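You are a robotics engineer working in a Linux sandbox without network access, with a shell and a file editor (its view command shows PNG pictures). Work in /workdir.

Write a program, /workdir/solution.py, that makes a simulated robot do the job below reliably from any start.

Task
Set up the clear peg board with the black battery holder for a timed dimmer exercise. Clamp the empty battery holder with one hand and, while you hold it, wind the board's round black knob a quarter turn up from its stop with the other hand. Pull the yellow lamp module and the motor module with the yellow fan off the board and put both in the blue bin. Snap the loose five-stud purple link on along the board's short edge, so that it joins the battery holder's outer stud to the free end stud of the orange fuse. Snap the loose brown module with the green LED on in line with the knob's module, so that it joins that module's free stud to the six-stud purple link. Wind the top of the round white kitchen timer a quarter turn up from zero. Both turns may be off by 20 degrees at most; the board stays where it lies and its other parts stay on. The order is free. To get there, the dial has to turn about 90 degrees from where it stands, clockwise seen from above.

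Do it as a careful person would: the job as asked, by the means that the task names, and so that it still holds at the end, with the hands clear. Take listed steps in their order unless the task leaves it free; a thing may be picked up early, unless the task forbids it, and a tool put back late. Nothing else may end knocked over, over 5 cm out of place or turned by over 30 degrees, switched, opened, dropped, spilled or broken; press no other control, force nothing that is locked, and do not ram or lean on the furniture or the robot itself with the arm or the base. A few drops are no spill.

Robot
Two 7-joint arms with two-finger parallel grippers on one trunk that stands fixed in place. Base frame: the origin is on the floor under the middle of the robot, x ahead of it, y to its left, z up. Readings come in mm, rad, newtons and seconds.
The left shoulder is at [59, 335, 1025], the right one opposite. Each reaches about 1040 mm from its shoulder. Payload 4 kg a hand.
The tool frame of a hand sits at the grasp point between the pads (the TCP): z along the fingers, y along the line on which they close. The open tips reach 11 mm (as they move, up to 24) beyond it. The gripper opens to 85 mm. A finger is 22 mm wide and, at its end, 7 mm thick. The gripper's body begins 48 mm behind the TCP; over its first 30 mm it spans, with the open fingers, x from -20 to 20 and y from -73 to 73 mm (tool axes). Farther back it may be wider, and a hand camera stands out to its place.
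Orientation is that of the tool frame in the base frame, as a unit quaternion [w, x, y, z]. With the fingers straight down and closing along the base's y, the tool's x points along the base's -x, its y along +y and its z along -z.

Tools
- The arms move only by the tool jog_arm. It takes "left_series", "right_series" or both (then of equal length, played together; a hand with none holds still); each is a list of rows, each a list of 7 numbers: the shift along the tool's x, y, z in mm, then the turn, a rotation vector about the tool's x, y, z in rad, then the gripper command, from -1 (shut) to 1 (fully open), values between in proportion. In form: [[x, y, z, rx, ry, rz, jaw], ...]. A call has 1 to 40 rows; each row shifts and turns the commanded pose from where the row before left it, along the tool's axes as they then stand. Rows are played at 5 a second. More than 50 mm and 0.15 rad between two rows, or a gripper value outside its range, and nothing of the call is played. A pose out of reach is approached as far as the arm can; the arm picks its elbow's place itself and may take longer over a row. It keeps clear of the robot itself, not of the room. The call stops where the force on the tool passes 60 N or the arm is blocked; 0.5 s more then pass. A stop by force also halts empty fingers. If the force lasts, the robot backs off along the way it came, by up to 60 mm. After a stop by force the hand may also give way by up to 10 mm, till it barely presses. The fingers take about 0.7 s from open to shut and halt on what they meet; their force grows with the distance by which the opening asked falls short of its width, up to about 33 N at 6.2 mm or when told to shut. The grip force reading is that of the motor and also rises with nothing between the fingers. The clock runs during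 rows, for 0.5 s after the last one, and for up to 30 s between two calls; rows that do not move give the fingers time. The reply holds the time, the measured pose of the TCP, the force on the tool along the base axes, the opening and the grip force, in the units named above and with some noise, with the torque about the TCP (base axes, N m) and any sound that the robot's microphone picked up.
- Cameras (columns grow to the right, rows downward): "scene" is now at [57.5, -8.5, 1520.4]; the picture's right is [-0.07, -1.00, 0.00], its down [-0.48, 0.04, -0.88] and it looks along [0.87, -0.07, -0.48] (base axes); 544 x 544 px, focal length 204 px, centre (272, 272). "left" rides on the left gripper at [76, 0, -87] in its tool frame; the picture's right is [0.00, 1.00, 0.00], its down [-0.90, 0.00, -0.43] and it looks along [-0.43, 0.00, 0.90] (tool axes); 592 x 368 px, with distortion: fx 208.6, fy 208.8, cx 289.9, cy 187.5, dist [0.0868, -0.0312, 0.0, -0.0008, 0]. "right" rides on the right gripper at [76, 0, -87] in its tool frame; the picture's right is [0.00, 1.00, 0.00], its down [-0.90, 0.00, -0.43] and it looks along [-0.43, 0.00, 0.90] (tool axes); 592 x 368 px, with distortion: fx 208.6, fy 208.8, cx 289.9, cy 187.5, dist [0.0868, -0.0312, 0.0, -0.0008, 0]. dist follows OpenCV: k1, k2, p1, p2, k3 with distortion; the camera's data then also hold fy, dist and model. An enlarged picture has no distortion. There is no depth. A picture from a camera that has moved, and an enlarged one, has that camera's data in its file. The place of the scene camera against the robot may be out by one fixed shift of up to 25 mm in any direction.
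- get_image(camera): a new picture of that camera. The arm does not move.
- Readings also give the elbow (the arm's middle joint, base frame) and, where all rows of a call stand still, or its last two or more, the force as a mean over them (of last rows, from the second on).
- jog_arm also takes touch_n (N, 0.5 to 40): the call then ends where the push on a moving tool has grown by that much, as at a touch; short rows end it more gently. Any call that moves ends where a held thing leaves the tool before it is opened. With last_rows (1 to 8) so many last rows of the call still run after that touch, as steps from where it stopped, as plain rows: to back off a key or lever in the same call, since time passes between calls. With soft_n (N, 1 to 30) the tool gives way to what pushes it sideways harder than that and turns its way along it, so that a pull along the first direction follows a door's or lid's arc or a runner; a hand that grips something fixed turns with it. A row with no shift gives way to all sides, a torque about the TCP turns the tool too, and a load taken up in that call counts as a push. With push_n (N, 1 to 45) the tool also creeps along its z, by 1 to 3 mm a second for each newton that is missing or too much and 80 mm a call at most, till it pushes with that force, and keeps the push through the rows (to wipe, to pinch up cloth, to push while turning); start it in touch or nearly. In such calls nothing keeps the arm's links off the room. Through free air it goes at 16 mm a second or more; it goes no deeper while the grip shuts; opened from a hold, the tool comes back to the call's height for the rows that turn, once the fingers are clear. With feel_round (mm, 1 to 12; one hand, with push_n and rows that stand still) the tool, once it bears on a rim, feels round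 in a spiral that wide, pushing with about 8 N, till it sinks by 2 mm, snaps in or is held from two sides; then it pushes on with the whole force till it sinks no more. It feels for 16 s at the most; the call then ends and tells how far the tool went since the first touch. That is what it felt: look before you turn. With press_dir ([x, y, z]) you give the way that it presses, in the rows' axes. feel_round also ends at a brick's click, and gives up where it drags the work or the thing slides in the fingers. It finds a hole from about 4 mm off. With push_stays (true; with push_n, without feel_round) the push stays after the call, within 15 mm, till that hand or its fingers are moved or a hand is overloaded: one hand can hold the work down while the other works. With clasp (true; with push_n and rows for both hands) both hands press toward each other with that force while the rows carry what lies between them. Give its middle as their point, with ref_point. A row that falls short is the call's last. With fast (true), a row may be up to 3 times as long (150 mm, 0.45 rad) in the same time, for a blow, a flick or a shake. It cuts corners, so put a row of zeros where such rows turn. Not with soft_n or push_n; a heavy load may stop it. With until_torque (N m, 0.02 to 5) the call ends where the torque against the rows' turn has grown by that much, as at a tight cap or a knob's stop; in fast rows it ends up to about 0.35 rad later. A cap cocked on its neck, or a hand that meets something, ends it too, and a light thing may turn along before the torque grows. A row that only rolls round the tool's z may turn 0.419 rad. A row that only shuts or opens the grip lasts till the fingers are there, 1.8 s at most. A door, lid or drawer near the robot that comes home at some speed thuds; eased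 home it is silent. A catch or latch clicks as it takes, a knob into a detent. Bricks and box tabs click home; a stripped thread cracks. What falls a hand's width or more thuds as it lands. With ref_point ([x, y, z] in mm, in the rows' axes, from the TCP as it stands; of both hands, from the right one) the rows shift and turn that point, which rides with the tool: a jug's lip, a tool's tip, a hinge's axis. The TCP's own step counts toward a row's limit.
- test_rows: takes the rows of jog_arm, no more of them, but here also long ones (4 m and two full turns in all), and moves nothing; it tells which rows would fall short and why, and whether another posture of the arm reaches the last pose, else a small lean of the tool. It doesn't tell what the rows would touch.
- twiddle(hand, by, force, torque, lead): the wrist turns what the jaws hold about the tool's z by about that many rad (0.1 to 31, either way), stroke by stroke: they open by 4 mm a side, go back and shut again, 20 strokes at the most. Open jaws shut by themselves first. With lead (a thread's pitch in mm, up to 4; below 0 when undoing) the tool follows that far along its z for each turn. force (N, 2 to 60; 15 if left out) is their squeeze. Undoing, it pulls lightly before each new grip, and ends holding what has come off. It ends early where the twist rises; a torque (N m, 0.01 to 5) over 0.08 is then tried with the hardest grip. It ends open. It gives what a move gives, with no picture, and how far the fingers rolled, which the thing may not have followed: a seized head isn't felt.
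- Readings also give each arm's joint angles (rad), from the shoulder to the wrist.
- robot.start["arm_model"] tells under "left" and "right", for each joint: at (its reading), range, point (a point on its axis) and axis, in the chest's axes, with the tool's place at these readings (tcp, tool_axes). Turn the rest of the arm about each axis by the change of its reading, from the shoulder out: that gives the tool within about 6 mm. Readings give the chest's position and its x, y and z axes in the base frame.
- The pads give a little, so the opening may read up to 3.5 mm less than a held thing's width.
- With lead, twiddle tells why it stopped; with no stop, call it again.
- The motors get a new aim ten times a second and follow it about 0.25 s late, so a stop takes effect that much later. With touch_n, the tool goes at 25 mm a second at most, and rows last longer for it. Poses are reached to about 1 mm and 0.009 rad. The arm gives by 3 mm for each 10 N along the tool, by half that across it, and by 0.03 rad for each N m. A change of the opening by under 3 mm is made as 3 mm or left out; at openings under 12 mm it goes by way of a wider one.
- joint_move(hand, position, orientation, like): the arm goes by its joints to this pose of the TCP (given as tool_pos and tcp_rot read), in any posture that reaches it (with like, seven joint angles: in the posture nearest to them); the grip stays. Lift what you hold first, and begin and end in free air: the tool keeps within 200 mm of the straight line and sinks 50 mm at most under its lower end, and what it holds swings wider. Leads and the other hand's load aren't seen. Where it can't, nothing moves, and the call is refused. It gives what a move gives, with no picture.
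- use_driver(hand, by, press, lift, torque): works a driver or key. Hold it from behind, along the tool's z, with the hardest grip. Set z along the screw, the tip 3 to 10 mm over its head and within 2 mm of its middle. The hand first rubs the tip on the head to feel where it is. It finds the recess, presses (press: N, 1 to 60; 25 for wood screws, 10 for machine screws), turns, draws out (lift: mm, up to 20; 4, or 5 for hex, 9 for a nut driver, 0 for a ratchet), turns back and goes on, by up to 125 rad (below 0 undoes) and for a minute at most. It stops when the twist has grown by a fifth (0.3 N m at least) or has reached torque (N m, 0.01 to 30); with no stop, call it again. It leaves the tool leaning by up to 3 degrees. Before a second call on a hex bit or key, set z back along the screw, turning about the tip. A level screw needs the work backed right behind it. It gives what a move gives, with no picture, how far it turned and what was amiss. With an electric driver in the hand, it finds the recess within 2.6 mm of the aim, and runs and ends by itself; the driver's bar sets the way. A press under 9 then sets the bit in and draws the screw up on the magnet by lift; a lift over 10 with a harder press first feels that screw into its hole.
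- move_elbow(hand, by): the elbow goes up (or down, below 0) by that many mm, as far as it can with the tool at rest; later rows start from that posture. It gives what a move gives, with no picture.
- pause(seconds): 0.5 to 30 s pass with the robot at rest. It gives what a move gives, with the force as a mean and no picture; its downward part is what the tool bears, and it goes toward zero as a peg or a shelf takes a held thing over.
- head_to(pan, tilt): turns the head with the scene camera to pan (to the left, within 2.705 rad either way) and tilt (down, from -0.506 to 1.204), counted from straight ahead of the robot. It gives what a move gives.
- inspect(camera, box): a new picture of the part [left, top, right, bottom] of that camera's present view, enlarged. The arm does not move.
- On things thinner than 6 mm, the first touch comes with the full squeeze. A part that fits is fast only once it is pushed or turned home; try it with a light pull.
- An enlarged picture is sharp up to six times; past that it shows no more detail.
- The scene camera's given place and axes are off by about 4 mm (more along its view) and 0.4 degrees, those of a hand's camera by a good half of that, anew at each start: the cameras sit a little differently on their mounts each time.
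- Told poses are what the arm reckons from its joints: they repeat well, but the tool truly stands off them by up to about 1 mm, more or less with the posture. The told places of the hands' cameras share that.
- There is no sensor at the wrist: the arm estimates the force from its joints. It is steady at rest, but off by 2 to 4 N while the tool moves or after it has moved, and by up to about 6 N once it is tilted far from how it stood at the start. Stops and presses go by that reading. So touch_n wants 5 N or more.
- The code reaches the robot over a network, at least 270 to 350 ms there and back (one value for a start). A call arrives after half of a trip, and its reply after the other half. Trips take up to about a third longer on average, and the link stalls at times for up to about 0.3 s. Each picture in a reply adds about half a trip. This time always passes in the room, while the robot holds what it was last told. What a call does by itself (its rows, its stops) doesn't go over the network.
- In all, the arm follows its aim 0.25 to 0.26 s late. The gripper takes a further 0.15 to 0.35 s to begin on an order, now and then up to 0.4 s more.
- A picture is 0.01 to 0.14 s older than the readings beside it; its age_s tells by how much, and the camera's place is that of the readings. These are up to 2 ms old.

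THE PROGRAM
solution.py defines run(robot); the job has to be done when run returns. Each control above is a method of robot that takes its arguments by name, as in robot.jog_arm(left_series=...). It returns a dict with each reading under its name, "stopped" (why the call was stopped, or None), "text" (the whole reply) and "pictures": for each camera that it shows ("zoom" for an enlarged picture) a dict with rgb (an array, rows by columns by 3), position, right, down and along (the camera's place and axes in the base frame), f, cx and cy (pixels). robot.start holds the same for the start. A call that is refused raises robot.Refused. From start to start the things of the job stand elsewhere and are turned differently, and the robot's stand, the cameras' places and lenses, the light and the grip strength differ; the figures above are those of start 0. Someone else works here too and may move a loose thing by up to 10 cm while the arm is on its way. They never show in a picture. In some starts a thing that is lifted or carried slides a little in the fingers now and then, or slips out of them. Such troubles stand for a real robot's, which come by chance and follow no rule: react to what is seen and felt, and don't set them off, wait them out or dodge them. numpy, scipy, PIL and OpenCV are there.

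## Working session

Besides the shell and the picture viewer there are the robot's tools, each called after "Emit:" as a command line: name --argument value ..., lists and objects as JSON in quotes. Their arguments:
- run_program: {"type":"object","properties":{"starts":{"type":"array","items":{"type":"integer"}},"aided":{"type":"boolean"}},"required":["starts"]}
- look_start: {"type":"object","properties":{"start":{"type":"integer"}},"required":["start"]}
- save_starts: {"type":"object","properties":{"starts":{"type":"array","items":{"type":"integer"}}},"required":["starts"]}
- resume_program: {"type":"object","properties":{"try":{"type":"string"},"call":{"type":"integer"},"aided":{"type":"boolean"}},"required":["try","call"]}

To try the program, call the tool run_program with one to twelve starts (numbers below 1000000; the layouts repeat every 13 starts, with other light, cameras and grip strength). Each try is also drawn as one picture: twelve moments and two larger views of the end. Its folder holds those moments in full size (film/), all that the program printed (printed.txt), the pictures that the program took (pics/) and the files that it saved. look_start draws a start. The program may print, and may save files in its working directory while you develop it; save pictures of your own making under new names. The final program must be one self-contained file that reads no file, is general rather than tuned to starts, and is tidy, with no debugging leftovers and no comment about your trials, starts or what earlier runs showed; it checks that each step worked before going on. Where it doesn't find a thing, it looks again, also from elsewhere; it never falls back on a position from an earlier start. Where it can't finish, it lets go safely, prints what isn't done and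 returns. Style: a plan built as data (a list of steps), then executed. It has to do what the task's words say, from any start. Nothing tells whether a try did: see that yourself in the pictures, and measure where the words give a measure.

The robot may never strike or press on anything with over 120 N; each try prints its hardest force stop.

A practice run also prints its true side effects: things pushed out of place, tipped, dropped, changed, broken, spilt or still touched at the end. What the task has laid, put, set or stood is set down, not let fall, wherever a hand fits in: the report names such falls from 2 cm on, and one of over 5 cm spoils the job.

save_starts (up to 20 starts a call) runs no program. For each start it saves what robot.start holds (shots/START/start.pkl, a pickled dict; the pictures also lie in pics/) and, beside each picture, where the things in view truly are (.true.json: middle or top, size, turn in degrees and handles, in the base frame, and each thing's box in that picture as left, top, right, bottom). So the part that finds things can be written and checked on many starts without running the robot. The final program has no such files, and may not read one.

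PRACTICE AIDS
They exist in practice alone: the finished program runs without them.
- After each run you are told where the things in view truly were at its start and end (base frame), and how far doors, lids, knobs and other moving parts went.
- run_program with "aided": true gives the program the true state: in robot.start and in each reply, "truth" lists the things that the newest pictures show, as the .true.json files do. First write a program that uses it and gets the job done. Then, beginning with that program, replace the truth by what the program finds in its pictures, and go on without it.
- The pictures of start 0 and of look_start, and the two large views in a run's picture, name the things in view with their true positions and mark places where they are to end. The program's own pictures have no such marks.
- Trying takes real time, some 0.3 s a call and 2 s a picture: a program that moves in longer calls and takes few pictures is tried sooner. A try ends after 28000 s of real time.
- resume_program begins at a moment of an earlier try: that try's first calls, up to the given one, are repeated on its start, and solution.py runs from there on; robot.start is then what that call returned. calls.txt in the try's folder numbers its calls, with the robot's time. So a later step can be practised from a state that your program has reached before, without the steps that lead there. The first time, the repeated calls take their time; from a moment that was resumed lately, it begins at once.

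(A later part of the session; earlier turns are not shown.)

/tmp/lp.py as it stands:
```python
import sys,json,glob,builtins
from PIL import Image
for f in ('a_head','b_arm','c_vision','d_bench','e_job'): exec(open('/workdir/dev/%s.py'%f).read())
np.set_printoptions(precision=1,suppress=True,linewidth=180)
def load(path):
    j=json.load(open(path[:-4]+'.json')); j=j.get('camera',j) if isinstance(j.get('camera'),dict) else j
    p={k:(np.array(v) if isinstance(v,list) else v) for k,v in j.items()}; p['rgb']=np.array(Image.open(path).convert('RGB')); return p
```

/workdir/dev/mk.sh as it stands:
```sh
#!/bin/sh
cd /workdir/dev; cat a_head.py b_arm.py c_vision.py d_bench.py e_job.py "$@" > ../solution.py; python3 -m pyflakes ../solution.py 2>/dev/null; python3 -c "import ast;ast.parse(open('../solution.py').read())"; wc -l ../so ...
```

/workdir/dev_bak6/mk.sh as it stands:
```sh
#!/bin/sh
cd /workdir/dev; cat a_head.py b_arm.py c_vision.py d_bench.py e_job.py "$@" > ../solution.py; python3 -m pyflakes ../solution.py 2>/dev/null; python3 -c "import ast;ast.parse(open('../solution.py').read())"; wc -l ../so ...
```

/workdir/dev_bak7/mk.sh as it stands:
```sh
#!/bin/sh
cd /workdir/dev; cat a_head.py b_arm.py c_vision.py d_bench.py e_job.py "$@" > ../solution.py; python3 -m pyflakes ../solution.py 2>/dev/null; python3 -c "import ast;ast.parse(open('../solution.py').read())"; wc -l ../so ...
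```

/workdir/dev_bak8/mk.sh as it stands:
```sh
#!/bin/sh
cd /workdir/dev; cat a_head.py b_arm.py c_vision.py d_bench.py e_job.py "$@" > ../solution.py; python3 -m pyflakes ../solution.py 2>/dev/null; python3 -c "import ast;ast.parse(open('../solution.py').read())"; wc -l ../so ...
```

```bash
cd /workdir/dev && ./mk.sh && for s in 2004 2005; do echo "=== $s"; grep -v "^ *[0-9]* *[0-9.]*   jog" ../runs/068_start$s/log.txt | sed -n '/put the lamp/,$p' | cut -c1-230; done
```

```text
1789 ../solution.py
=== 2004
 49  88.1 == put the lamp module in the blue bin 
 51 102.2 MEASURE r blue bin ok [ 863.  -118.   899.4   72. ] truth ([864.0, -118.0, 962.0], 72.0, 0, None)
 51 102.2 WAY_INTO_BIN ('left', 31.7, array([ 820.1, -106.2,  998.2]))
 51 102.2 WAY_INTO_BIN ('left', 55.1, array([ 826.9, -115.9,  999.3]))
 51 102.2 WAY_INTO_BIN ('left', 109.5, array([ 834.9, -112.6, 1001.3]))
 51 102.2 WAY_INTO_BIN ('left', 137.8, array([ 877.9, -148.2, 1003.7]))
 51 102.2 WAY_INTO_BIN ('right', 14.1, array([ 855.9, -102.7,  986.7]))
 51 102.2 WAY_INTO_BIN ('right', 13.0, array([865.7, -99.1, 978.5]))
 51 102.2 WAY_INTO_BIN ('right', 9.1, array([875.3, -95.6, 958.5]))
 51 102.2 WAY_INTO_BIN ('right', 24.3, array([862.3, -91.8, 959. ]))
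 53 116.3 MEASURE r peg board ok [ 530.9   -6.2  899.4 -167.3] truth ([531.0, -6.0, 904.0], -167.0, 0, None)
 58 126.5 WAY_INTO_BIN ('right', 9.8, array([871. , -94.8, 957.6]))
 60 133.0 INJECT lamp module at [ 664.8  -81.3 1041.7]
 63 137.5 PRINT put the lamp module in the blue bin: the lamp module slipped out of the fingers
 70 142.3 SURVEY {'peg board': array([ 530.9,   -6.2,  899.4, -167.3]), 'blue bin': array([ 863. , -118. ,  899.4,   72. ]), 'kitchen timer': array([ 569. , -220.5,  899.4,    0. ])}
 83 167.9 FIT_POSE (4, 0.96, array([678.7, -68.9, 899.4,  -4.5]), array([690.6, -68.4, 901.1]), 22, 130, ([694.0, -73.0, 916.0], 130.0, 21))
 83 167.9 WAY_INTO_BIN ('right', 56.6, array([824.9, -97.4, 978.5]))
 83 167.9 WAY_INTO_BIN ('right', 33.4, array([847.2, -96.1, 971.1]))
 83 167.9 WAY_INTO_BIN ('left', 120.7, array([ 814.1, -101.1,  994.5]))
 83 167.9 WAY_INTO_BIN ('left', 117.2, array([ 814.1, -101. ,  994.4]))
 83 167.9 WAY_INTO_BIN ('right', 31.2, array([847.1, -96.2, 971.1]))
 83 167.9 WAY_INTO_BIN ('right', 52.8, array([826.6, -97.6, 978.5]))
 88 205.6 WAY_INTO_BIN ('right', 28.9, array([846.5, -96.6, 971. ]))
 89 208.4 INJECT lamp module at [680.8 -71.  994.7]
 92 212.8 PRINT put the lamp module in the blue bin: the lamp module slipped out of the fingers
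 99 217.5 SURVEY {'peg board': array([ 530.9,   -6.2,  899.4, -167.3]), 'blue bin': array([ 863. , -118. ,  899.4,   72. ]), 'kitchen timer': array([ 569. , -220.5,  899.4,    0. ])}
112 241.1 FIT_POSE (4, 0.07, array([ 472.3, -196.7,  899.4,    1.5]), array([ 480.2, -224.8,  920.3]), 159, -176, ([713.0, -135.0, 909.0], -11.0, 104))
130 269.7 FIT_POSE (4, 0.06, array([ 478.3, -202.7,  899.4,    0. ]), array([ 475.4, -222.7,  922.7]), 153, 4, ([713.0, -135.0, 909.0], -11.0, 104))
148 303.3 FIT_POSE (4, 0.15, array([ 701.8, -114.2,  899.4,    3. ]), array([ 728.6, -143.1,  925.2]), 132, 13, ([713.0, -135.0, 909.0], -11.0, 104))
150 317.5   joi r n=0  p=[ 300.2 -469.8 1180.1] F=[0.8 1.6 1.2] w=85.0 g=0 q7=0.53 sw=0.02  
157 331.4 FIT_POSE (4, 0.06, array([ 466.3, -195.2,  899.4,  178.5]), array([ 480. , -225.2,  920.4]), 160, 4, ([713.0, -135.0, 909.0], -11.0, 104))
170 365.1 FIT_POSE (4, 0.31, array([ 713.8, -148.7,  899.4,   -3. ]), array([ 727.8, -138.5,  912.4]), 99, -1, ([713.0, -135.0, 909.0], -11.0, 104))
181 399.6 FIT_POSE (4, -0.08, array([641.8,  83.8, 899.4,   7.5]), array([632.1,  94.6, 924.1]), 157, 147, ([713.0, -135.0, 909.0], -11.0, 104))
191 428.7 FIT_POSE (4, -0.1, array([652.3, -69.2, 899.4, 126. ]), array([649.5, -35.4, 935.6]), 127, -177, ([713.0, -135.0, 909.0], -11.0, 104))
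195 445.4   joi r n=0  p=[ 300.  -469.8 1180.1] F=[1.2 1.9 1.3] w=85.0 g=0 q7=0.52 sw=0.03  
202 459.1 FIT_POSE (4, -0.06, array([ 452.8, -112.7,  899.4,  103.5]), array([ 419.4, -144.1,  963.2]), 129, -44, ([713.0, -135.0, 909.0], -11.0, 104))
212 486.1 FIT_POSE (4, 0.33, array([ 397.3, -250.7,  899.4,    1.5]), array([ 371.8, -281.6,  919.9]), 95, 81, ([713.0, -135.0, 909.0], -11.0, 104))
222 515.0 FIT_POSE (4, 0.32, array([ 716.8, -135.2,  899.4,  169.5]), array([ 727.8, -138.3,  912.4]), 100, 1, ([713.0, -135.0, 909.0], -11.0, 104))
226 532.2   joi r n=0  p=[ 300.5 -469.7 1180.2] F=[1.1 0.7 1.6] w=85.0 g=0 q7=0.51 sw=0.04  
232 532.2 PRINT put the lamp module in the blue bin: something yellow lies outside the bin
238 532.2 SURVEY {'peg board': array([ 530.9,   -6.2,  899.4, -167.3]), 'blue bin': array([ 863. , -118. ,  899.4,   72. ]), 'kitchen timer': array([ 569. , -220.5,  899.4,    0. ])}
251 559.5 FIT_POSE (4, 0.07, array([ 472.3, -196.7,  899.4,    1.5]), array([ 480.2, -224.8,  920.5]), 159, 4, ([713.0, -135.0, 909.0], -11.0, 104))
269 591.7 FIT_POSE (4, 0.08, array([ 478.3, -196.7,  899.4,    0. ]), array([ 480.5, -224.3,  920.4]), 158, -176, ([713.0, -135.0, 909.0], -11.0, 104))
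287 621.8 FIT_POSE (4, 0.16, array([ 707.8, -154.7,  899.4,   -3. ]), array([ 726.1, -137.1,  919.8]), 120, 17, ([713.0, -135.0, 909.0], -11.0, 104))
295 644.0 FIT_POSE (4, 0.07, array([ 466.3, -195.2,  899.4,  178.5]), array([ 479.8, -224.5,  920.3]), 159, -176, ([713.0, -135.0, 909.0], -11.0, 104))
308 678.7 FIT_POSE (4, 0.16, array([ 713.8, -148.7,  899.4,   -3. ]), array([ 729.3, -142.3,  923. ]), 127, 9, ([713.0, -135.0, 909.0], -11.0, 104))
321 716.0 FIT_POSE (4, -0.04, array([652.3, -69.2, 899.4, 126. ]), array([615.6, -39.9, 921.7]), 117, -30, ([713.0, -135.0, 909.0], -11.0, 104))
325 733.4   joi r n=0  p=[ 300.3 -469.5 1180.3] F=[0.3 2.8 2.2] w=85.0 g=0 q7=0.52 sw=0.04  
332 747.2 FIT_POSE (4, -0.09, array([ 452.8, -112.7,  899.4,  103.5]), array([ 393.4, -152.5,  972.4]), 131, 128, ([713.0, -135.0, 909.0], -11.0, 104))
342 774.5 FIT_POSE (4, 0.34, array([ 397.3, -250.7,  899.4,    1.5]), array([ 370.6, -280.2,  922.5]), 95, 81, ([713.0, -135.0, 909.0], -11.0, 104))
352 803.1 FIT_POSE (4, 0.32, array([ 716.8, -135.2,  899.4,  169.5]), array([ 728. , -138.4,  912.2]), 99, 1, ([713.0, -135.0, 909.0], -11.0, 104))
356 820.2   joi r n=0  p=[ 300.3 -469.5 1179.7] F=[1.8 2.  0.4] w=85.0 g=0 q7=0.53 sw=0.03  
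362 820.2 == put the fan module in the blue bin 
364 828.1 MEASURE r blue bin ok [ 862.5 -118.   899.4   71.5] truth ([864.0, -118.0, 962.0], 72.0, 0, None)
364 828.1 WAY_INTO_BIN ('left', 39.1, array([ 832.3, -112.6, 1000.5]))
364 828.1 WAY_INTO_BIN ('left', 58.4, array([ 836.6, -111.9, 1001.5]))
364 828.1 WAY_INTO_BIN ('right', 14.2, array([ 906.6, -105.1,  987.1]))
364 828.1 WAY_INTO_BIN ('right', 13.6, array([ 879.6, -102.2,  981.5]))
366 842.8 MEASURE r peg board ok [ 530.1   -6.   899.4 -167.2] truth ([531.0, -6.0, 904.0], -167.0, 0, None)
371 854.0 INJECT fan module at [434.2 -27.7 928.5]
376 861.7 PRINT put the fan module in the blue bin: the fan module slipped out of the fingers
383 867.0 SURVEY {'peg board': array([ 530.1,   -6. ,  899.4, -167.2]), 'blue bin': array([ 862.5, -118. ,  899.4,   71.5]), 'kitchen timer': array([ 569. , -220.5,  899.4,    0. ])}
396 892.0 FIT_POSE (4, 0.9, array([450.3, -29.1, 899.4,  -3. ]), array([434.2, -28.3, 913.3]), 1, 13, ([435.0, -28.0, 930.0], -166.0, 0))
396 892.0 WAY_INTO_BIN ('right', 19.4, array([832.7, -96.7, 979. ]))
396 892.0 WAY_INTO_BIN ('left', 100.7, array([ 818.7, -109.2,  995.6]))
401 921.6 PRINT put the fan module in the blue bin: the fingers did not close on the fan module
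408 928.0 SURVEY {'peg board': array([ 530.1,   -6. ,  899.4, -167.2]), 'blue bin': array([ 862.5, -118. ,  899.4,   71.5]), 'kitchen timer': array([ 569. , -220.5,  899.4,    0. ])}
421 953.2 FIT_POSE (4, 0.89, array([453.3, -21.6, 899.4,  -3. ]), array([434.5, -19.8, 913.5]), 1, 10, ([435.0, -19.0, 930.0], -170.0, 0))
421 953.2 WAY_INTO_BIN ('right', 20.7, array([832.9, -96.7, 979. ]))
426 981.5 WAY_INTO_BIN ('right', 19.9, array([831.9, -96.8, 978.9]))
428 989.1 INJECT fan module at [ 600.   -68.  1078.8]
431 993.4 PRINT put the fan module in the blue bin: the fan module slipped out of the fingers
433 1003.2   joi r n=0  p=[ 300.4 -469.9 1179.6] F=[ 2.5  2.  -0.1] w=0.0 g=32 q7=0.53 sw=0.02  
439 1003.2 SURVEY {'peg board': array([ 530.1,   -6. ,  899.4, -167.2]), 'blue bin': array([ 862.5, -118. ,  899.4,   71.5]), 'kitchen timer': array([ 569. , -220.5,  899.4,    0. ])}
452 1027.9 FIT_POSE (4, 0.84, array([ 634.6, -125.4,  899.4,   -4.5]), array([ 599.5, -118.4,  910.5]), 78, -20, ([614.0, -125.0, 914.0], 156.0, 77))
452 1027.9 WAY_INTO_BIN ('right', 94.2, array([844.7, -97.2, 980.5]))
452 1027.9 WAY_INTO_BIN ('right', 62.6, array([853.5, -95.6, 972.6]))
452 1027.9 WAY_INTO_BIN ('right', 89.4, array([843.8, -97.2, 980. ]))
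452 1027.9 WAY_INTO_BIN ('right', 43.3, array([853.5, -95.6, 972.6]))
452 1027.9 WAY_INTO_BIN ('left', 183.8, array([ 822.9, -119.1, 1002.6]))
452 1027.9 WAY_INTO_BIN ('left', 181.1, array([ 822.3, -119. , 1002.6]))
452 1027.9 WAY_INTO_BIN ('right', 51.0, array([852. , -95.7, 971.4]))
452 1027.9 WAY_INTO_BIN ('left', 181.2, array([ 821.5, -117.4, 1002.7]))
452 1027.9 WAY_INTO_BIN ('left', 166.5, array([ 824.8, -121.6, 1002.6]))
452 1027.9 WAY_INTO_BIN ('right', 82.6, array([844.7, -97.2, 980.5]))
452 1027.9 WAY_INTO_BIN ('left', 157.2, array([ 822.4, -118. , 1002.6]))
452 1027.9 WAY_INTO_BIN ('left', 173.2, array([ 821.6, -117.3, 1002.6]))
452 1027.9 WAY_INTO_BIN ('left', 57.2, array([ 877.9, -141.2,  997. ]))
458 1077.7 WAY_INTO_BIN ('right', 30.8, array([852.9, -95.5, 972.4]))
460 1085.8 MEASURE r blue bin ok [ 864.5 -118.   899.4   71.8] truth ([864.0, -118.0, 962.0], 72.0, 0, None)
471 1104.5 PRINT put the fan module in the blue bin: something yellow lies outside the bin
477 1104.5 SURVEY {'peg board': array([ 530.1,   -6. ,  899.4, -167.2]), 'blue bin': array([ 864.5, -118. ,  899.4,   71.8]), 'kitchen timer': array([ 569. , -220.5,  899.4,    0. ])}
490 1131.1 FIT_POSE (4, 0.07, array([ 699.5, -155.5,  899.4,    3. ]), array([ 723.2, -141.2,  908.5]), 52, -13, ([877.0, -86.0, 921.0], -71.0, 61))
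508 1164.0 FIT_POSE (4, 0.08, array([ 719. , -154. ,  899.4,   -3. ]), array([ 718.6, -139.9,  909.4]), 74, -12, ([877.0, -86.0, 921.0], -71.0, 61))
526 1196.7 FIT_POSE (4, 0.07, array([ 710. , -115. ,  899.4,    3. ]), array([ 724.9, -140.8,  908.3]), 45, -13, ([877.0, -86.0, 921.0], -71.0, 61))
528 1211.5   joi r n=0  p=[ 299.9 -470.3 1180.1] F=[0.3 1.8 3.1] w=85.0 g=0 q7=0.53 sw=0.03  
538 1234.4 FIT_POSE (4, 0.07, array([ 699.5, -145. ,  899.4,   -3. ]), array([ 718.6, -140.5,  909.3]), 75, -11, ([877.0, -86.0, 921.0], -71.0, 61))
549 1267.7 FIT_POSE (4, 0.07, array([ 699.5, -136. ,  899.4,    3. ]), array([ 718.4, -140.4,  909.3]), 75, -11, ([877.0, -86.0, 921.0], -71.0, 61))
559 1305.8 PRINT put the fan module in the blue bin: the left arm fell short
561 1313.5   joi l n=0  p=[ 300.3  469.6 1180.4] F=[ 0.6 -0.4 -0.7] w=85.0 g=0 q7=0.51 sw=0.04  
567 1313.5 SURVEY {'peg board': array([ 530.1,   -6. ,  899.4, -167.2]), 'blue bin': array([ 864.5, -118. ,  899.4,   71.8]), 'kitchen timer': array([ 569. , -220.5,  899.4,    0. ])}
580 1337.3 FIT_POSE (4, 0.07, array([ 699.5, -155.5,  899.4,    3. ]), array([ 723.4, -141.3,  908.6]), 51, -13, ([877.0, -86.0, 921.0], -71.0, 61))
582 1354.8   joi r n=0  p=[ 300.3 -469.8 1180.4] F=[0.5 0.9 2.9] w=85.0 g=0 q7=0.52 sw=0.04  
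599 1376.0 FIT_POSE (4, 0.08, array([ 719. , -154. ,  899.4,   -3. ]), array([ 718.3, -140.3,  909.6]), 74, -13, ([877.0, -86.0, 921.0], -71.0, 61))
617 1409.3 FIT_POSE (4, 0.08, array([ 710. , -116.5,  899.4,    3. ]), array([ 725.2, -140.6,  908.3]), 44, -13, ([877.0, -86.0, 921.0], -71.0, 61))
619 1426.8   joi r n=0  p=[ 299.9 -469.2 1180.3] F=[2.2 1.9 1.6] w=85.0 g=0 q7=0.52 sw=0.03  
631 1451.0 FIT_POSE (4, 0.08, array([ 713. , -148. ,  899.4,   -3. ]), array([ 724.2, -141.2,  908.6]), 47, -13, ([877.0, -86.0, 921.0], -71.0, 61))
642 1486.5 FIT_POSE (4, 0.09, array([ 716. , -166. ,  899.4,    7.5]), array([ 718.4, -140.7,  909.5]), 75, -12, ([877.0, -86.0, 921.0], -71.0, 61))
653 1527.7 FIT_POSE (4, 0.26, array([651.5, -64. , 899.4, 117. ]), array([630.1, -28.9, 903. ]), 3, 59, ([877.0, -86.0, 921.0], -71.0, 61))
661 1550.7   joi r n=0  p=[ 299.9 -469.8 1180.1] F=[-1.2  2.5  1.5] w=85.0 g=0 q7=0.52 sw=0.04  
668 1565.1 FIT_POSE (4, 0.07, array([ 717.5, -131.5,  899.4,  169.5]), array([ 724.4, -140.7,  908.4]), 47, -13, ([877.0, -86.0, 921.0], -71.0, 61))
677 1582.7 PRINT put the fan module in the blue bin: something yellow lies outside the bin
677 1582.7 == take the hands clear 
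677 1582.7 == take the hands clear 
677 1582.7 PRINT Not done: put the fan module in the blue bin
=== 2005
 48  86.5 == put the lamp module in the blue bin 
 50 100.1 MEASURE r blue bin ok [860.  -50.  899.7 293.8] truth ([860.0, -49.0, 962.0], -66.0, 0, None)
 50 100.1 WAY_INTO_BIN ('left', 14.3, array([844.4, -84.4, 987.2]))
 50 100.1 WAY_INTO_BIN ('left', 14.0, array([831.3, -91.5, 981.6]))
 50 100.1 WAY_INTO_BIN ('left', 29.8, array([819.8, -92.7, 979.8]))
 50 100.1 WAY_INTO_BIN ('left', 34.3, array([820.9, -96.8, 972.9]))
 50 100.1 WAY_INTO_BIN ('right', 14.0, array([ 783.4, -104.5,  983.2]))
 50 100.1 WAY_INTO_BIN ('right', 13.4, array([848. , -79.1, 980.5]))
 50 100.1 WAY_INTO_BIN ('right', 26.8, array([832.7, -82.7, 974. ]))
 50 100.1 WAY_INTO_BIN ('right', 30.2, array([827.3, -92.1, 966.6]))
 52 116.1 MEASURE r peg board ok [456.6  82.5 899.7 102.2] truth ([457.0, 83.0, 904.0], 102.0, 0, None)
 56 124.1 INJECT lamp module at [459.5  68.8 924. ]
 61 131.9 PRINT put the lamp module in the blue bin: the lamp module slipped out of the fingers
 69 140.1 SURVEY {'peg board': array([456.6,  82.5, 899.7, 102.2]), 'blue bin': array([860. , -50. , 899.7, 293.8]), 'kitchen timer': array([ 677. , -288. ,  899.7,    0. ])}
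 82 163.7 FIT_POSE (4, 0.67, array([439.6,  61.3, 899.7,  -3. ]), array([460.7,  66.6, 911.9]), 2, 102, ([460.0, 68.0, 928.0], 102.0, 0))
 82 163.7 WAY_INTO_BIN ('right', 23.0, array([786.8, -83.3, 966.2]))
 82 163.7 WAY_INTO_BIN ('left', 24.9, array([786.9, -93.8, 967.9]))
 82 163.7 WAY_INTO_BIN ('left', 33.0, array([786.3, -94. , 966.8]))
 82 163.7 WAY_INTO_BIN ('right', 27.3, array([777.6, -86.7, 964.9]))
 82 163.7 WAY_INTO_BIN ('left', 25.2, array([787.1, -93.8, 968. ]))
 82 163.7 WAY_INTO_BIN ('right', 46.4, array([810.5, -89.4, 969.6]))
 82 163.7 WAY_INTO_BIN ('left', 75.9, array([ 806.6, -100.9,  959.7]))
 82 163.7 WAY_INTO_BIN ('right', 27.3, array([777.9, -86.6, 964.9]))
 82 163.7 WAY_INTO_BIN ('right', 23.3, array([786.9, -82.4, 966.3]))
 82 163.7 WAY_INTO_BIN ('left', 80.2, array([803.1, -96.4, 977.5]))
 82 163.7 WAY_INTO_BIN ('right', 47.2, array([778.2, -74.8, 965.2]))
 82 163.7 WAY_INTO_BIN ('left', 48.2, array([781.4, -94.3, 975.3]))
 82 163.7 WAY_INTO_BIN ('right', 26.0, array([789.7, -82. , 967.2]))
 82 163.7 WAY_INTO_BIN ('left', 49.3, array([805.6, -96.8, 980.1]))
 82 163.7 WAY_INTO_BIN ('left', 30.1, array([797.5, -98. , 976.9]))
 88 213.2 WAY_INTO_BIN ('right', 25.9, array([812.7, -87. , 969.2]))
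 91 219.6 MEASURE r blue bin ok [860.5 -50.  899.7 293.8] truth ([860.0, -49.0, 962.0], -66.0, 0, None)
102 237.7 == put the fan module in the blue bin 
104 245.5 MEASURE r blue bin ok [861.5 -49.5 899.7 293.8] truth ([860.0, -49.0, 962.0], -66.0, 0, None)
104 245.5 WAY_INTO_BIN ('left', 18.3, array([857.2, -78.6, 987.5]))
104 245.5 WAY_INTO_BIN ('left', 19.5, array([860.7, -76.2, 985.8]))
104 245.5 WAY_INTO_BIN ('right', 14.7, array([879.5, -50. , 988.3]))
104 245.5 WAY_INTO_BIN ('right', 18.4, array([851.6, -43.4, 985.3]))
106 262.9 MEASURE r peg board ok [456.6  80.7 899.7 102.2] truth ([457.0, 82.0, 904.0], 102.0, 0, None)
112 281.9 INJECT fan module at [405.7 169.4 950.7]
115 286.1 PRINT put the fan module in the blue bin: the fan module slipped out of the fingers
123 295.0 SURVEY {'peg board': array([456.6,  80.7, 899.7, 102.2]), 'blue bin': array([861.5, -49.5, 899.7, 293.8]), 'kitchen timer': array([ 677. , -288. ,  899.7,    0. ])}
136 317.2 FIT_POSE (4, 0.96, array([399.8, 167.3, 899.7,   3. ]), array([393.2, 162.2, 909.1]), 11, 104, ([392.0, 161.0, 926.0], 105.0, 11))
136 317.2 WAY_INTO_BIN ('left', 17.6, array([851.7, -82.1, 987.5]))
141 348.1 WAY_INTO_BIN ('left', 17.6, array([854.3, -79.1, 988.3]))
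143 353.9 INJECT fan module at [ 349.1  195.7 1058.4]
146 358.4 PRINT put the fan module in the blue bin: the fan module slipped out of the fingers
153 361.5 SURVEY {'peg board': array([456.6,  80.7, 899.7, 102.2]), 'blue bin': array([861.5, -49.5, 899.7, 293.8]), 'kitchen timer': array([ 677. , -288. ,  899.7,    0. ])}
166 385.5 FIT_POSE (4, 1.05, array([387.4, 223.8, 899.7,   3. ]), array([379.8, 218. , 899.8]), 1, -77, ([379.0, 219.0, 917.0], 102.0, 0))
174 418.3 PRINT put the fan module in the blue bin: no hand can get at the fan module
176 423.6   joi l n=0  p=[ 299.8  469.9 1179.3] F=[ 0.9  0.2 -0.1] w=0.0 g=31 q7=0.52 sw=0.04  
182 423.6 SURVEY {'peg board': array([456.6,  80.7, 899.7, 102.2]), 'blue bin': array([861.5, -49.5, 899.7, 293.8]), 'kitchen timer': array([ 677. , -288. ,  899.7,    0. ])}
195 446.9 FIT_POSE (4, 1.02, array([388.7, 227.4, 899.7,   3. ]), array([382.3, 219.1, 900.4]), 2, -82, ([381.0, 220.0, 917.0], 100.0, 0))
203 480.0 PRINT put the fan module in the blue bin: no hand can get at the fan module
210 483.2 SURVEY {'peg board': array([456.6,  80.7, 899.7, 102.2]), 'blue bin': array([861.5, -49.5, 899.7, 293.8]), 'kitchen timer': array([ 677. , -288. ,  899.7,    0. ])}
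223 507.0 FIT_POSE (4, 0.84, array([400.2, 227.2, 899.7,  -1.5]), array([382.6, 218.4, 900.5]), 1, -80, ([383.0, 220.0, 917.0], 100.0, 0))
231 536.0 PRINT put the fan module in the blue bin: no hand can get at the fan module
238 539.3 SURVEY {'peg board': array([456.6,  80.7, 899.7, 102.2]), 'blue bin': array([861.5, -49.5, 899.7, 293.8]), 'kitchen timer': array([ 677. , -288. ,  899.7,    0. ])}
251 562.3 FIT_POSE (4, 1.0, array([402.1, 211.8, 899.7,  -4.5]), array([383.7, 219.5, 902.1]), 22, -77, ([385.0, 215.0, 917.0], 102.0, 21))
259 594.5 PRINT put the fan module in the blue bin: no hand can get at the fan module
259 594.5 == take the hands clear 
261 600.0   joi l n=0  p=[ 299.9  470.1 1179.8] F=[1.5 0.4 0.7] w=0.0 g=31 q7=0.53 sw=0.03  
261 600.0 == take the hands clear 
261 600.0 PRINT Not done: put the fan module in the blue bin
```

Emit:
run_program --starts '[4001]'

```text
start 4001: the program ran to its end; ended at 487 s after 216 calls; force stops 0; side effects: none; picture: runs/069_start4001/film.png
truly, at the start (base frame, mm): battery holder middle [564.0, 70.0, 915.0], turned 159.0 degrees; dimmer knob middle [471.0, 218.0, 924.0], turned to 0.0 degrees (shut 0.0, open 270.0); lamp module middle [503.0, 146.0, 928.0], turned 159.0 degrees; spares bin middle [797.0, 186.0, 962.0], turned -4.0 degrees; fan motor middle [399.0, 187.0, 929.0], turned 159.0 degrees; practice board middle [490.0, 151.0, 904.0], turned 159.0 degrees; dial middle [815.0, 4.0, 948.0], turned to 0.0 degrees (shut 0.0, open 355.0); fan middle [399.0, 187.0, 950.0], turned to -0.0 degrees (shut 0.0, open 360.0); green led module middle [470.0, -57.0, 906.0], turned 0.0 degrees; six-stud link middle [454.0, 135.0, 910.0], turned 159.0 degrees; fan key middle [419.0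, 239.0, 920.0], slid to -0.0 (shut 0.0, open 3.0); battery middle [526.0, -185.0, 911.0], turned 0.0 degrees; push key module middle [419.0, 239.0, 911.0], turned 159.0 degrees; medium link middle [455.0, 255.0, 917.0], turned 159.0 degrees; dimmer module middle [471.0, 218.0, 911.0], turned 159.0 degrees; battery middle [535.0, -223.0, 911.0], turned 2.0 degrees
truly, at the end (base frame, mm): battery holder middle [563.0, 71.0, 915.0], turned 159.0 degrees; dimmer knob middle [471.0, 219.0, 924.0], turned to 91.8 degrees (shut 0.0, open 270.0); lamp module middle [815.0, 183.0, 920.0], turned -93.0 degrees; spares bin middle [798.0, 186.0, 962.0], turned -4.0 degrees; fan motor middle [820.0, 131.0, 921.0], turned -109.0 degrees; practice board middle [490.0, 152.0, 904.0], turned 159.0 degrees; dial middle [814.0, 6.0, 948.0], turned to 88.8 degrees (shut 0.0, open 355.0); magnifying glass middle [448.0, 630.0, 909.0], turned -80.0 degrees; fan key middle [419.0, 239.0, 920.0], slid to -0.0 (shut 0.0, open 3.0); medium link middle [455.0, 255.0, 917.0], turned 159.0 degrees; push key module middle [419.0, 239.0, 911.0], turned 159.0 degrees; battery middle [520.0, -299.0, 911.0], turned -4.0 degrees; microfibre cloth middle [504.0, -666.0, 903.0], its own corners [[333.0, -502.0, 903.0], [342.0, -826.0, 904.0], [665.0, -823.0, 903.0], [656.0, -500.0, 905.0]], 100% lying open; dimmer module middle [471.0, 219.0, 911.0], turned 159.0 degrees; battery middle [536.0, -261.0, 911.0], turned 2.0 degrees; battery tray middle [528.0, -242.0, 910.0], turned 0.0 degrees
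truly, parts that move: dimmer knob turns from 0 (shut) to 270 (open) degrees: 0 at the start, 0 to 91.8 on the way, 91.8 at the end; dial turns from 0 (shut) to 355 (open) degrees: 0 at the start, 0 to 90.4 on the way, 88.8 at the end; fan turns from 0 (shut) to 360 (open) degrees: -0 at the start, -0 to -0 on the way, -0 at the end; fan key slides from 0 (shut) to 3 (open) mm: -0 at the start, -0 to -0 on the way, -0 at the end; lamp switch slides from 0 (shut) to 6 (open) mm: 0 at the start, 0 to 0 on the way, 0 at the end; front bay spring slides from 0 (shut) to 3 (open) mm: -0 at the start, -0 to -0 on the way, -0 at the end; back bay spring slides from 0 (shut) to 3 (open) mm: -0 at the start, -0 to -0 on the way, -0 at the end; left side bench drawer slides from 0 (shut) to 415 (open) mm: 0 at the start, 0 to 0 on the way, 0 at the end
All steps are done.
```

```bash
cd /workdir/runs; grep -l "slipped" 06[0-4]_*/printed.txt 05*/printed.txt 069*/printed.txt 2>/dev/null | head -40; for s in 3002 3009 3010 3011 3012 3013; do echo "== $s"; cat 06[34]_start$s/printed.txt | cut -c1-150; done; cat 069*/printed.txt; awk '{print}' 069*/calls.txt | cut -c1-60 | awk 'NR%8==0'
```

```text
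060_start2002/printed.txt
060_start2004/printed.txt
060_start2005/printed.txt
060_start2007/printed.txt
060_start2009/printed.txt
060_start2010/printed.txt
061_start2013/printed.txt
061_start2015/printed.txt
061_start2016/printed.txt
061_start2018/printed.txt
062_start2013/printed.txt
062_start2015/printed.txt
062_start2016/printed.txt
064_start3009/printed.txt
064_start3010/printed.txt
064_start3011/printed.txt
052_start237/printed.txt
059_start2004/printed.txt
059_start2007/printed.txt
059_start3571/printed.txt
== 3002
== 3009
424 the LED module did not snap
534 the LED module slipped out of the fingers
696 All steps are done.
sounds P@140 P@211 S@364 S@615
== 3010
129 the lamp module slipped out of the fingers
179 the right hand met something on its way in
632 All steps are done.
sounds P@125 P@285 P@358 S@439 S@490 S@535
== 3011
154 the lamp module slipped out of the fingers
262 the fingers did not close on the lamp module
348 the fingers did not close on the lamp module
436 the fingers did not close on the lamp module
526 the fingers did not close on the lamp module
617 the fingers did not close on the lamp module
920 Not done: put the lamp module in the blue bin
sounds P@138 thud@150 P@656 S@791 S@839
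== 3012
491 All steps are done.
sounds P@127 P@191 S@351 S@406
== 3013
519 All steps are done.
sounds P@127 P@180 P@250 P@251 S@282 S@330 S@376 S@440
All steps are done.
8 20.1 s inspect
16 38.4 s inspect
24 58.6 s jog_arm
32 84.1 s jog_arm
40 97.0 s inspect
48 105.2 s inspect
56 136.9 s jog_arm
64 160.6 s jog_arm
72 171.6 s inspect
80 199.5 s jog_arm
88 224.9 s jog_arm
96 236.3 s inspect
104 260.3 s jog_arm
112 274.9 s jog_arm
120 298.8 s jog_arm
128 312.3 s inspect
136 325.5 s inspect
144 345.9 s jog_arm
152 361.0 s inspect
160 376.9 s inspect
168 390.0 s inspect
176 406.9 s jog_arm
184 425.5 s jog_arm
192 437.0 s jog_arm
200 454.6 s jog_arm
208 467.9 s jog_arm
216 486.9 s jog_armcat: '06[34]_start3002/printed.txt': No such file or directory
```

```bash
cd /workdir/dev; for s in 2007 2008 2002; do echo "=== $s"; grep -v "^ *[0-9]* *[0-9.]*   jo[gi]" ../runs/068_start$s/log.txt | grep -v "WAY_INTO\|SURVEY" | sed -n '/put the lamp/,$p' | cut -c1-200; done; cat /tmp/q41.py /tmp/q20.py /tmp/fk.py
```

```text
=== 2007
 49  91.0 == put the lamp module in the blue bin 
 51 104.9 MEASURE l blue bin ok [817.  170.  899.5  69.8] truth ([817.0, 171.0, 962.0], 70.0, 0, None)
 53 116.9 MEASURE l peg board ok [471.  142.2 899.5  77.8] truth ([472.0, 143.0, 904.0], 78.0, 0, None)
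 61 133.9 MEASURE l blue bin ok [816.  170.5 899.5  70. ] truth ([817.0, 171.0, 962.0], 70.0, 0, None)
 73 155.3 == put the fan module in the blue bin 
 75 162.9 MEASURE l blue bin ok [817.  170.5 899.5  70. ] truth ([817.0, 171.0, 962.0], 70.0, 0, None)
 77 175.0 MEASURE l peg board ok [470.1 141.  899.5  77.8] truth ([471.0, 142.0, 904.0], 78.0, 0, None)
 84 192.2 INJECT fan module at [492.6 236.6 978. ]
 87 196.6 PRINT put the fan module in the blue bin: the fan module slipped out of the fingers
107 225.7 FIT_POSE (4, 0.97, array([525.8, 237.8, 899.5,   3. ]), array([497.8, 232.8, 912.3]), 1, -100, ([499.0, 234.0, 929.0], 80.0, 0))
112 252.2 PRINT put the fan module in the blue bin: the fingers did not close on the fan module
133 285.1 FIT_POSE (4, 0.96, array([530.3, 234.8, 899.5,   4.5]), array([501.3, 229.9, 912.4]), 2, 83, ([504.0, 231.0, 929.0], 82.0, 0))
138 314.8 PRINT put the fan module in the blue bin: the fingers did not close on the fan module
159 346.8 FIT_POSE (4, 0.97, array([534.8, 227.3, 899.5,   3. ]), array([505.1, 222.2, 912. ]), 1, -87, ([506.0, 223.0, 929.0], 93.0, 0))
165 379.1 PRINT put the fan module in the blue bin: the fingers did not close on the fan module
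186 413.1 FIT_POSE (4, 1.1, array([534.8, 218.3, 899.5,   3. ]), array([510.3, 207.2, 911.3]), 6, -85, ([510.0, 209.0, 928.0], 96.0, 5))
191 451.0 PRINT put the fan module in the blue bin: the fingers did not close on the fan module
213 485.8 FIT_POSE (4, 0.98, array([549.8, 194.3, 899.5,   3. ]), array([521.3, 188.8, 911.4]), 6, 92, ([521.0, 191.0, 928.0], 93.0, 5))
218 518.9 PRINT put the fan module in the blue bin: the fingers did not close on the fan module
218 518.9 == take the hands clear 
220 527.4 == take the hands clear 
220 527.4 PRINT Not done: put the fan module in the blue bin
=== 2008
 49  90.8 == put the lamp module in the blue bin 
 51 106.0 MEASURE r blue bin ok [895.5 -33.  899.6 191.2] truth ([894.0, -32.0, 962.0], -169.0, 0, None)
 55 126.6 MEASURE l peg board ok [660.   18.5 901.2 -89.7] truth ([657.0, 20.0, 904.0], -90.0, 0, None)
 63 145.1 INJECT lamp module at [ 744.6   55.9 1032.4]
 66 149.7 PRINT put the lamp module in the blue bin: the lamp module slipped out of the fingers
 86 182.8 FIT_POSE (4, 0.91, array([676. ,  20.8, 899.6,   3. ]), array([697.2,  18.5, 909. ]), 7, 75, ([697.0, 18.0, 924.0], -106.0, 7))
 93 234.6 INJECT lamp module at [ 740.6   45.1 1033.1]
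 96 239.1 PRINT put the lamp module in the blue bin: the lamp module slipped out of the fingers
116 271.8 FIT_POSE (4, 0.96, array([726.8,  22.4, 899.6,   3. ]), array([753.7,  35.9, 903.5]), 11, -53, ([754.0, 34.0, 919.0], -53.0, 9))
123 323.4 MEASURE l blue bin ok [896.5 -33.5 901.1 191.2] truth ([894.0, -32.0, 962.0], -169.0, 0, None)
134 341.7 == put the fan module in the blue bin 
136 350.4 MEASURE r blue bin ok [895.5 -33.5 899.6 191.2] truth ([894.0, -32.0, 962.0], -169.0, 0, None)
139 370.7 MEASURE l peg board ok [658.9  20.6 901.1 -89.5] truth ([657.0, 20.0, 904.0], -90.0, 0, None)
147 398.3 INJECT fan module at [ 796.8    5.6 1064.3]
150 402.7 PRINT put the fan module in the blue bin: the fan module slipped out of the fingers
170 435.3 FIT_POSE (4, 1.07, array([738.1,  13.3, 899.6,   4.5]), array([776.6,   0.4, 911.1]), 77, 155, ([757.0, 3.0, 915.0], -15.0, 73))
177 487.1 INJECT fan module at [ 776.6  -43.4 1096.1]
180 491.9 PRINT put the fan module in the blue bin: the fan module slipped out of the fingers
200 523.7 FIT_POSE (4, 0.72, array([772.9, -81.3, 899.6,  -4.5]), array([814.2, -65.2, 912.2]), 83, -138, ([797.0, -67.0, 914.0], 16.0, 77))
200 523.7 PRINT put the fan module in the blue bin: no hand can get at the peg board
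221 563.1 FIT_POSE (4, 0.71, array([773.1, -81.5, 899.6,  -4.5]), array([813.7, -64.6, 910.4]), 78, -163, ([797.0, -67.0, 914.0], 16.0, 77))
221 563.1 PRINT put the fan module in the blue bin: no hand can get at the peg board
242 601.8 FIT_POSE (4, 0.7, array([772.8, -81.1, 899.6,  -4.5]), array([813.6, -65.2, 911.2]), 79, -152, ([797.0, -67.0, 914.0], 16.0, 77))
242 601.8 PRINT put the fan module in the blue bin: no hand can get at the peg board
263 641.2 FIT_POSE (4, 0.72, array([772.6, -81.5, 899.6,  -3. ]), array([813.7, -64.2, 910.7]), 79, -156, ([797.0, -67.0, 914.0], 16.0, 77))
263 641.2 PRINT put the fan module in the blue bin: no hand can get at the peg board
263 641.2 == take the hands clear 
265 655.4 == take the hands clear 
265 655.4 PRINT Not done: put the fan module in the blue bin
=== 2002
 49  88.2 == put the lamp module in the blue bin 
 51 102.5 MEASURE l blue bin ok [912.   23.5 899.6 219. ] truth ([911.0, 25.0, 962.0], -141.0, 0, None)
 53 116.7 MEASURE l peg board ok [639.6  68.7 899.6 -90.1] truth ([639.0, 70.0, 904.0], -90.0, 0, None)
 61 133.9 INJECT lamp module at [735.9 115.1 986.5]
 64 138.2 PRINT put the lamp module in the blue bin: the lamp module slipped out of the fingers
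 84 170.2 FIT_POSE (4, 0.65, array([687. ,  86.8, 899.9,  -3. ]), array([718.2,  91.9, 902.5]), 20, 103, ([718.0, 96.0, 919.0], -78.0, 4))
 91 206.2 MEASURE l blue bin ok [913.   22.5 899.6 218.8] truth ([911.0, 25.0, 962.0], -141.0, 0, None)
103 226.3 == put the fan module in the blue bin 
105 234.6 MEASURE l blue bin ok [911.   23.5 899.6 219.5] truth ([910.0, 25.0, 962.0], -141.0, 0, None)
107 245.0 MEASURE l peg board ok [639.   67.9 899.6 -89.9] truth ([639.0, 69.0, 904.0], -90.0, 0, None)
116 272.6 INJECT fan module at [ 769.2   53.1 1056.2]
119 277.2 PRINT put the fan module in the blue bin: the fan module slipped out of the fingers
139 307.4 FIT_POSE (4, 0.86, array([614.4,  83.7, 899.9,   0. ]), array([643. ,  63.4, 913.7]), 77, 142, ([626.0, 69.0, 920.0], -28.0, 74))
145 344.4 INJECT fan module at [652.4  98.  965.4]
148 348.8 PRINT put the fan module in the blue bin: the fan module slipped out of the fingers
168 378.9 FIT_POSE (4, 0.78, array([615.6, 121.6, 899.9,  -3. ]), array([642.2,  95.9, 917.1]), 83, 111, ([627.0, 106.0, 920.0], -83.0, 84))
176 434.0 MEASURE l blue bin ok [911.5  23.5 899.6 219.5] truth ([910.0, 25.0, 962.0], -141.0, 0, None)
187 451.2 == take the hands clear 
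187 451.2 PRINT All steps are done.
exec(open('/tmp/fk.py').read())
F=pickle.load(open('/tmp/f3013.pkl','rb'))
s=F[0]; V=[View(dict(p,rgb=p['rgb'].astype(np.float32)),m) for p,m in s['views']]
sc,P=fit_pose(V,LAMP,Place(*s['rough'])); print(sc,P.at,P.axes[:,2],P.point([0,0,16]))
faces=list(LAMP.faces)+[Face('white',1,None,grid((-2,2),(-2,2),(13,17))),Face('white',1,None,grid((-2,2),(-2,2),(24,28)))]
for f in faces:
    pts=P.point(f.points.reshape(-1,3)); row=[]
    for v in V:
        rgb,_=v.sample(pts[None]); c=colours(rgb)[f.colour].mean(); ray=v.position-P.at; ray/=np.linalg.norm(ray)
        fa=1 if f.normal is None else float(ramp(P.axes@f.normal@ray,0,0.4))
        row.append('%.2f x%.1f %s'%(c,fa,np.median(rgb[0],axis=0).astype(int)) if fa>0 else '-')
    print(f.colour,f.weight,f.normal,row)
ims=[]
for v in V:
    im=np.clip(v.rgb,0,255).astype(np.uint8).copy(); c=v.pixels(P.point([0,0,12])).astype(int); r=int(60*v.picture['f']/np.linalg.norm(v.position-P.at))
    k=480/(2*r); M=np.array([[k,0,240-k*c[0]],[0,k,240-k*c[1]]]); o=cv2.warpAffine(im,M,(480,480))
    for q in v.pixels(P.point(np.vstack(LAMP.shape))): cv2.circle(o,tuple((M@[*q,1]).astype(int).tolist()),2,(255,0,0),-1)
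    ims.append(o)
cv2.imwrite('/tmp/a.png',np.hstack(ims)[...,::-1])
exec(open('/tmp/fk.py').read())
def P(at,tilt,b,sign): return Pose(np.array(at,float),turn('z',b)@turn('y',tilt*sign))
for l,part,lying in [(2002,LAMP,P([741.6,47,901.8],18,-15,1)),(2002,FAN,P([647.6,-2,919],71,44,1)),(2007,FAN,P([629,218.9,910.3],75,-2,1)),(2009,FAN,P([599,11.1,911.1],78,3,1)),(2010,FAN,P([691.5,11.3,910.9],75,-60,1)),(2010,LAMP,P([655,-112,912],104,-11,1))]:
    Job.draw_clear=lambda *a: print("DRAW"); j=job(l); j.seated=[FAN] if part is LAMP else []; t=time.time()
    try:
        arm,pose,op=j.find_grip(part,lying,j.way_into_bin,part.pinches,(0,20,-20,38,-38,52),(0,3,6))
        print(l,part.name,arm.name,lying.local(pose.point([0,0,23])),op,j.way_into_bin(arm,gripped(part,lying,pose,op-12))[0],'%.1fs'%(time.time()-t))
    except Trouble as e: print(l,e,'%.1fs'%(time.time()-t))
exec(open('/tmp/lp.py').read()); import pickle,time
class FR:
    start=pickle.load(open(sorted(glob.glob('/workdir/shots/*/start.pkl'))[0],'rb'))
LAY={0:((639,70,-90),(775,-258),(911,25,-141),(539,-150)),1:((620,102,-90),(748,-242),(907,59,-150),(520,-118)),2:((530,-5,-168),(573,-218),(864,-118,72),(478,-200)),3:((457,83,102),(685,-288),(860,-49,-66),(504,-200)),4:((467,28,-43),(747,-395),(870,-93,-160),(531,-250)),5:((472,143,78),(856,-119),(817,171,70),(513,-200)),6:((657,20,-90),(851,-308),(894,-32,-169),(557,-200)),7:((459,54,178),(599,-367),(781,-115,176),(402,-150)),8:((520,177,-93),(644,-70),(911,1,-67),(520,-92)),9:((532,153,-90),(613,-91),(829,-56,31),(520,-100)),10:((490,151,159),(815,4),(797,186,-4),(470,-57)),11:((541,70,-90),(764,-139),(766,292,6),(441,-150)),12:((556,20,-90),(712,-218),(904,152,-39),(456,-200))}
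def job(l):
    j=Job(FR); b,t,n,led=LAY[l%13]
    j.places={BOARD.name:Place(b[0],b[1],899.5,b[2]),TIMER.name:Place(*t,899.5,0),BLUE_BIN.name:Place(n[0],n[1],899.5,n[2]),RED_BIN.name:Place(880,-500,899.5,266),LED.name:Place(*led,899.5,0)}
    for a in j.arms: a.level=899.5; a.pose=a.home
    return j
```

```bash
cd /workdir/runs; awk '$1>=107 && $1<=138' 068_start2007/log.txt | grep -v SURVEY | cut -c1-210; ls 068_start2007 068_start2007/pics | head -100 | tr '\n' ' '; cat /tmp/pic.py /tmp/crop.py /tmp/lp.py
```

```text
107 225.7 FIT_POSE (4, 0.97, array([525.8, 237.8, 899.5,   3. ]), array([497.8, 232.8, 912.3]), 1, -100, ([499.0, 234.0, 929.0], 80.0, 0))
107 225.7 WAY_INTO_BIN ('left', 27.2, array([785.9, 190. , 972.1]))
107 225.7 WAY_INTO_BIN ('left', 14.2, array([890.1, 150.9, 987.4]))
108 242.6   jog l n=23  p=[ 422.5  246.1 1002.4] F=[-1.   0.3  0.1] w=34.8 g=0 q7=2.98 sw=0.01  
109 246.4   jog l n=15 {'touch_n': 8.0} p=[459.7 239.9 942.1] F=[-0.5  0.4 -0.1] w=34.8 g=0 q7=2.91 sw=0.02  
110 248.3   jog l n=2  p=[459.1 239.9 943.3] F=[-2.2  0.   2.8] w=0.0 g=27 q7=2.91 sw=0.02  
111 250.1   jog l n=2  p=[459.2 239.8 942.3] F=[-1.5 -0.9 -0.2] w=34.8 g=0 q7=2.91 sw=0.02  
112 252.2   jog l n=6  p=[ 423.5  246.3 1002.6] F=[-1.3  0.3 -1.9] w=34.8 g=0 q7=3.03 sw=-0.00  
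112 252.2 PRINT put the fan module in the blue bin: the fingers did not close on the fan module
113 259.2   jog l n=30  p=[ 311.9  447.5 1167.9] F=[ 0.2  0.7 -0.7] w=34.8 g=0 q7=0.78 sw=0.05  
114 260.8   jog l n=4  p=[ 299.6  470.  1179.1] F=[ 0.9  1.9 -1.1] w=34.8 g=0 q7=0.51 sw=0.04  
128 275.3   jog l n=14  p=[ 514.2  288.7 1066.3] F=[ 0.5  1.  -0.5] w=85.2 g=0 q7=-1.05 sw=0.01  
130 280.2   jog l n=17  p=[ 489.1  243.8 1070.8] F=[-0.3  1.9  0. ] w=85.2 g=0 q7=-0.02 sw=0.06  
132 285.1   jog l n=17  p=[ 529.1  179.3 1065.6] F=[ 2.4  2.2 -0.9] w=85.2 g=0 q7=0.95 sw=0.29  
133 285.1 FIT_POSE (4, 0.96, array([530.3, 234.8, 899.5,   4.5]), array([501.3, 229.9, 912.4]), 2, 83, ([504.0, 231.0, 929.0], 82.0, 0))
133 285.1 WAY_INTO_BIN ('left', 28.1, array([788. , 188.2, 974.9]))
133 285.1 WAY_INTO_BIN ('left', 14.3, array([893.9, 152.4, 987.9]))
134 305.0   jog l n=23  p=[ 425.5  240.5 1002.5] F=[-1.2  0.9 -0.7] w=35.2 g=0 q7=2.92 sw=-0.03  
135 308.9   jog l n=15 {'touch_n': 8.0} p=[462.  235.  942.5] F=[-2.5 -0.6  0.2] w=35.2 g=0 q7=2.45 sw=0.05  
136 310.9   jog l n=2  p=[461.8 235.3 943.3] F=[-2.   0.2  1.6] w=0.0 g=27 q7=2.48 sw=0.05  
137 312.7   jog l n=2  p=[462.3 235.2 942.8] F=[-2.1 -0.3 -0.9] w=34.8 g=0 q7=2.48 sw=0.05  
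138 314.8   jog l n=6  p=[ 425.3  239.7 1002.9] F=[-1.2 -0.2 -2. ] w=34.8 g=0 q7=2.93 sw=-0.04  
138 314.8 PRINT put the fan module in the blue bin: the fingers did not close on the fan module
068_start2007: calls.txt film film.png fits.pkl log.txt pics printed.txt solution.py  068_start2007/pics: 000_left.json 000_left.png 000_right.json 000_right.png 000_scene.json 000_scene.png 008_scene.json 008_scene.png 009_zoom.json 009_zoom.png 010_zoom.json 010_zoom.png 011_zoom.json 011_zoom.png 012_zoom.json 012_zoom.png 013_zoom.json 013_zoom.png 014_zoom.json 014_zoom.png 017_zoom.json 017_zoom.png 020_zoom.json 020_zoom.png 022_zoom.json 022_zoom.png 034_zoom.json 034_zoom.png 037_zoom.json 037_zoom.png 039_zoom.json 039_zoom.png 049_zoom.json 049_zoom.png 050_zoom.json 050_zoom.png 051_zoom.json 051_zoom.png 052_zoom.json 052_zoom.png 053_zoom.json 053_zoom.png 054_zoom.json 054_zoom.png 055_zoom.json 055_zoom.png 056_zoom.json 056_zoom.png 058_zoom.json 058_zoom.png 059_zoom.json 059_zoom.png 060_zoom.json 060_zoom.png 061_zoom.json 061_zoom.png 062_zoom.json 062_zoom.png 065_zoom.json 065_zoom.png 068_zoom.json 068_zoom.png 078_zoom.json 078_zoom.png 087_zoom.json 087_zoom.png 088_zoom.json 088_zoom.png 089_zoom.json 089_zoom.png 091_zoom.json 091_zoom.png 092_zoom.json 092_zoom.png 093_zoom.json 093_zoom.png 095_zoom.json 095_zoom.png 098_zoom.json 098_zoom.png 112_zoom.json 112_zoom.png 113_zoom.json 113_zoom.png 114_zoom.json 114_zoom.png 115_zoom.json 115_zoom.png 116_zoom.json import glob
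def pic(run,n):
    calls=[l.split() for l in open(run+'/calls.txt')]
    ins=[int(c[0]) for c in calls if c[3]=='inspect']
    return sorted(glob.glob(run+'/pics/*_zoom.png'))[ins.index(n)]
exec(open('/tmp/lp.py').read()); exec(open('/tmp/pic.py').read())
def crops(run,calls,pt,half=85,size=400):
    ims=[]
    for n in calls:
        p=load(pic(run,n)); v=View(p,np.zeros(6)); c=v.pixels(pt); s=p['f']/np.linalg.norm(v.position-pt)*half; k=size/2/s
        ims.append(cv2.warpAffine(p['rgb'],np.array([[k,0,size/2-c[0]*k],[0,k,size/2-c[1]*k]]),(size,size),flags=cv2.INTER_CUBIC))
    return np.hstack(ims)
def inspects(run,a,b): return [int(c[0]) for c in (l.split() for l in open(run+'/calls.txt')) if c[3]=='inspect' and a<=int(c[0])<=b]
import sys,json,glob,builtins
from PIL import Image
for f in ('a_head','b_arm','c_vision','d_bench','e_job'): exec(open('/workdir/dev/%s.py'%f).read())
np.set_printoptions(precision=1,suppress=True,linewidth=180)
def load(path):
    j=json.load(open(path[:-4]+'.json')); j=j.get('camera',j) if isinstance(j.get('camera'),dict) else j
    p={k:(np.array(v) if isinstance(v,list) else v) for k,v in j.items()}; p['rgb']=np.array(Image.open(path).convert('RGB')); return p
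```

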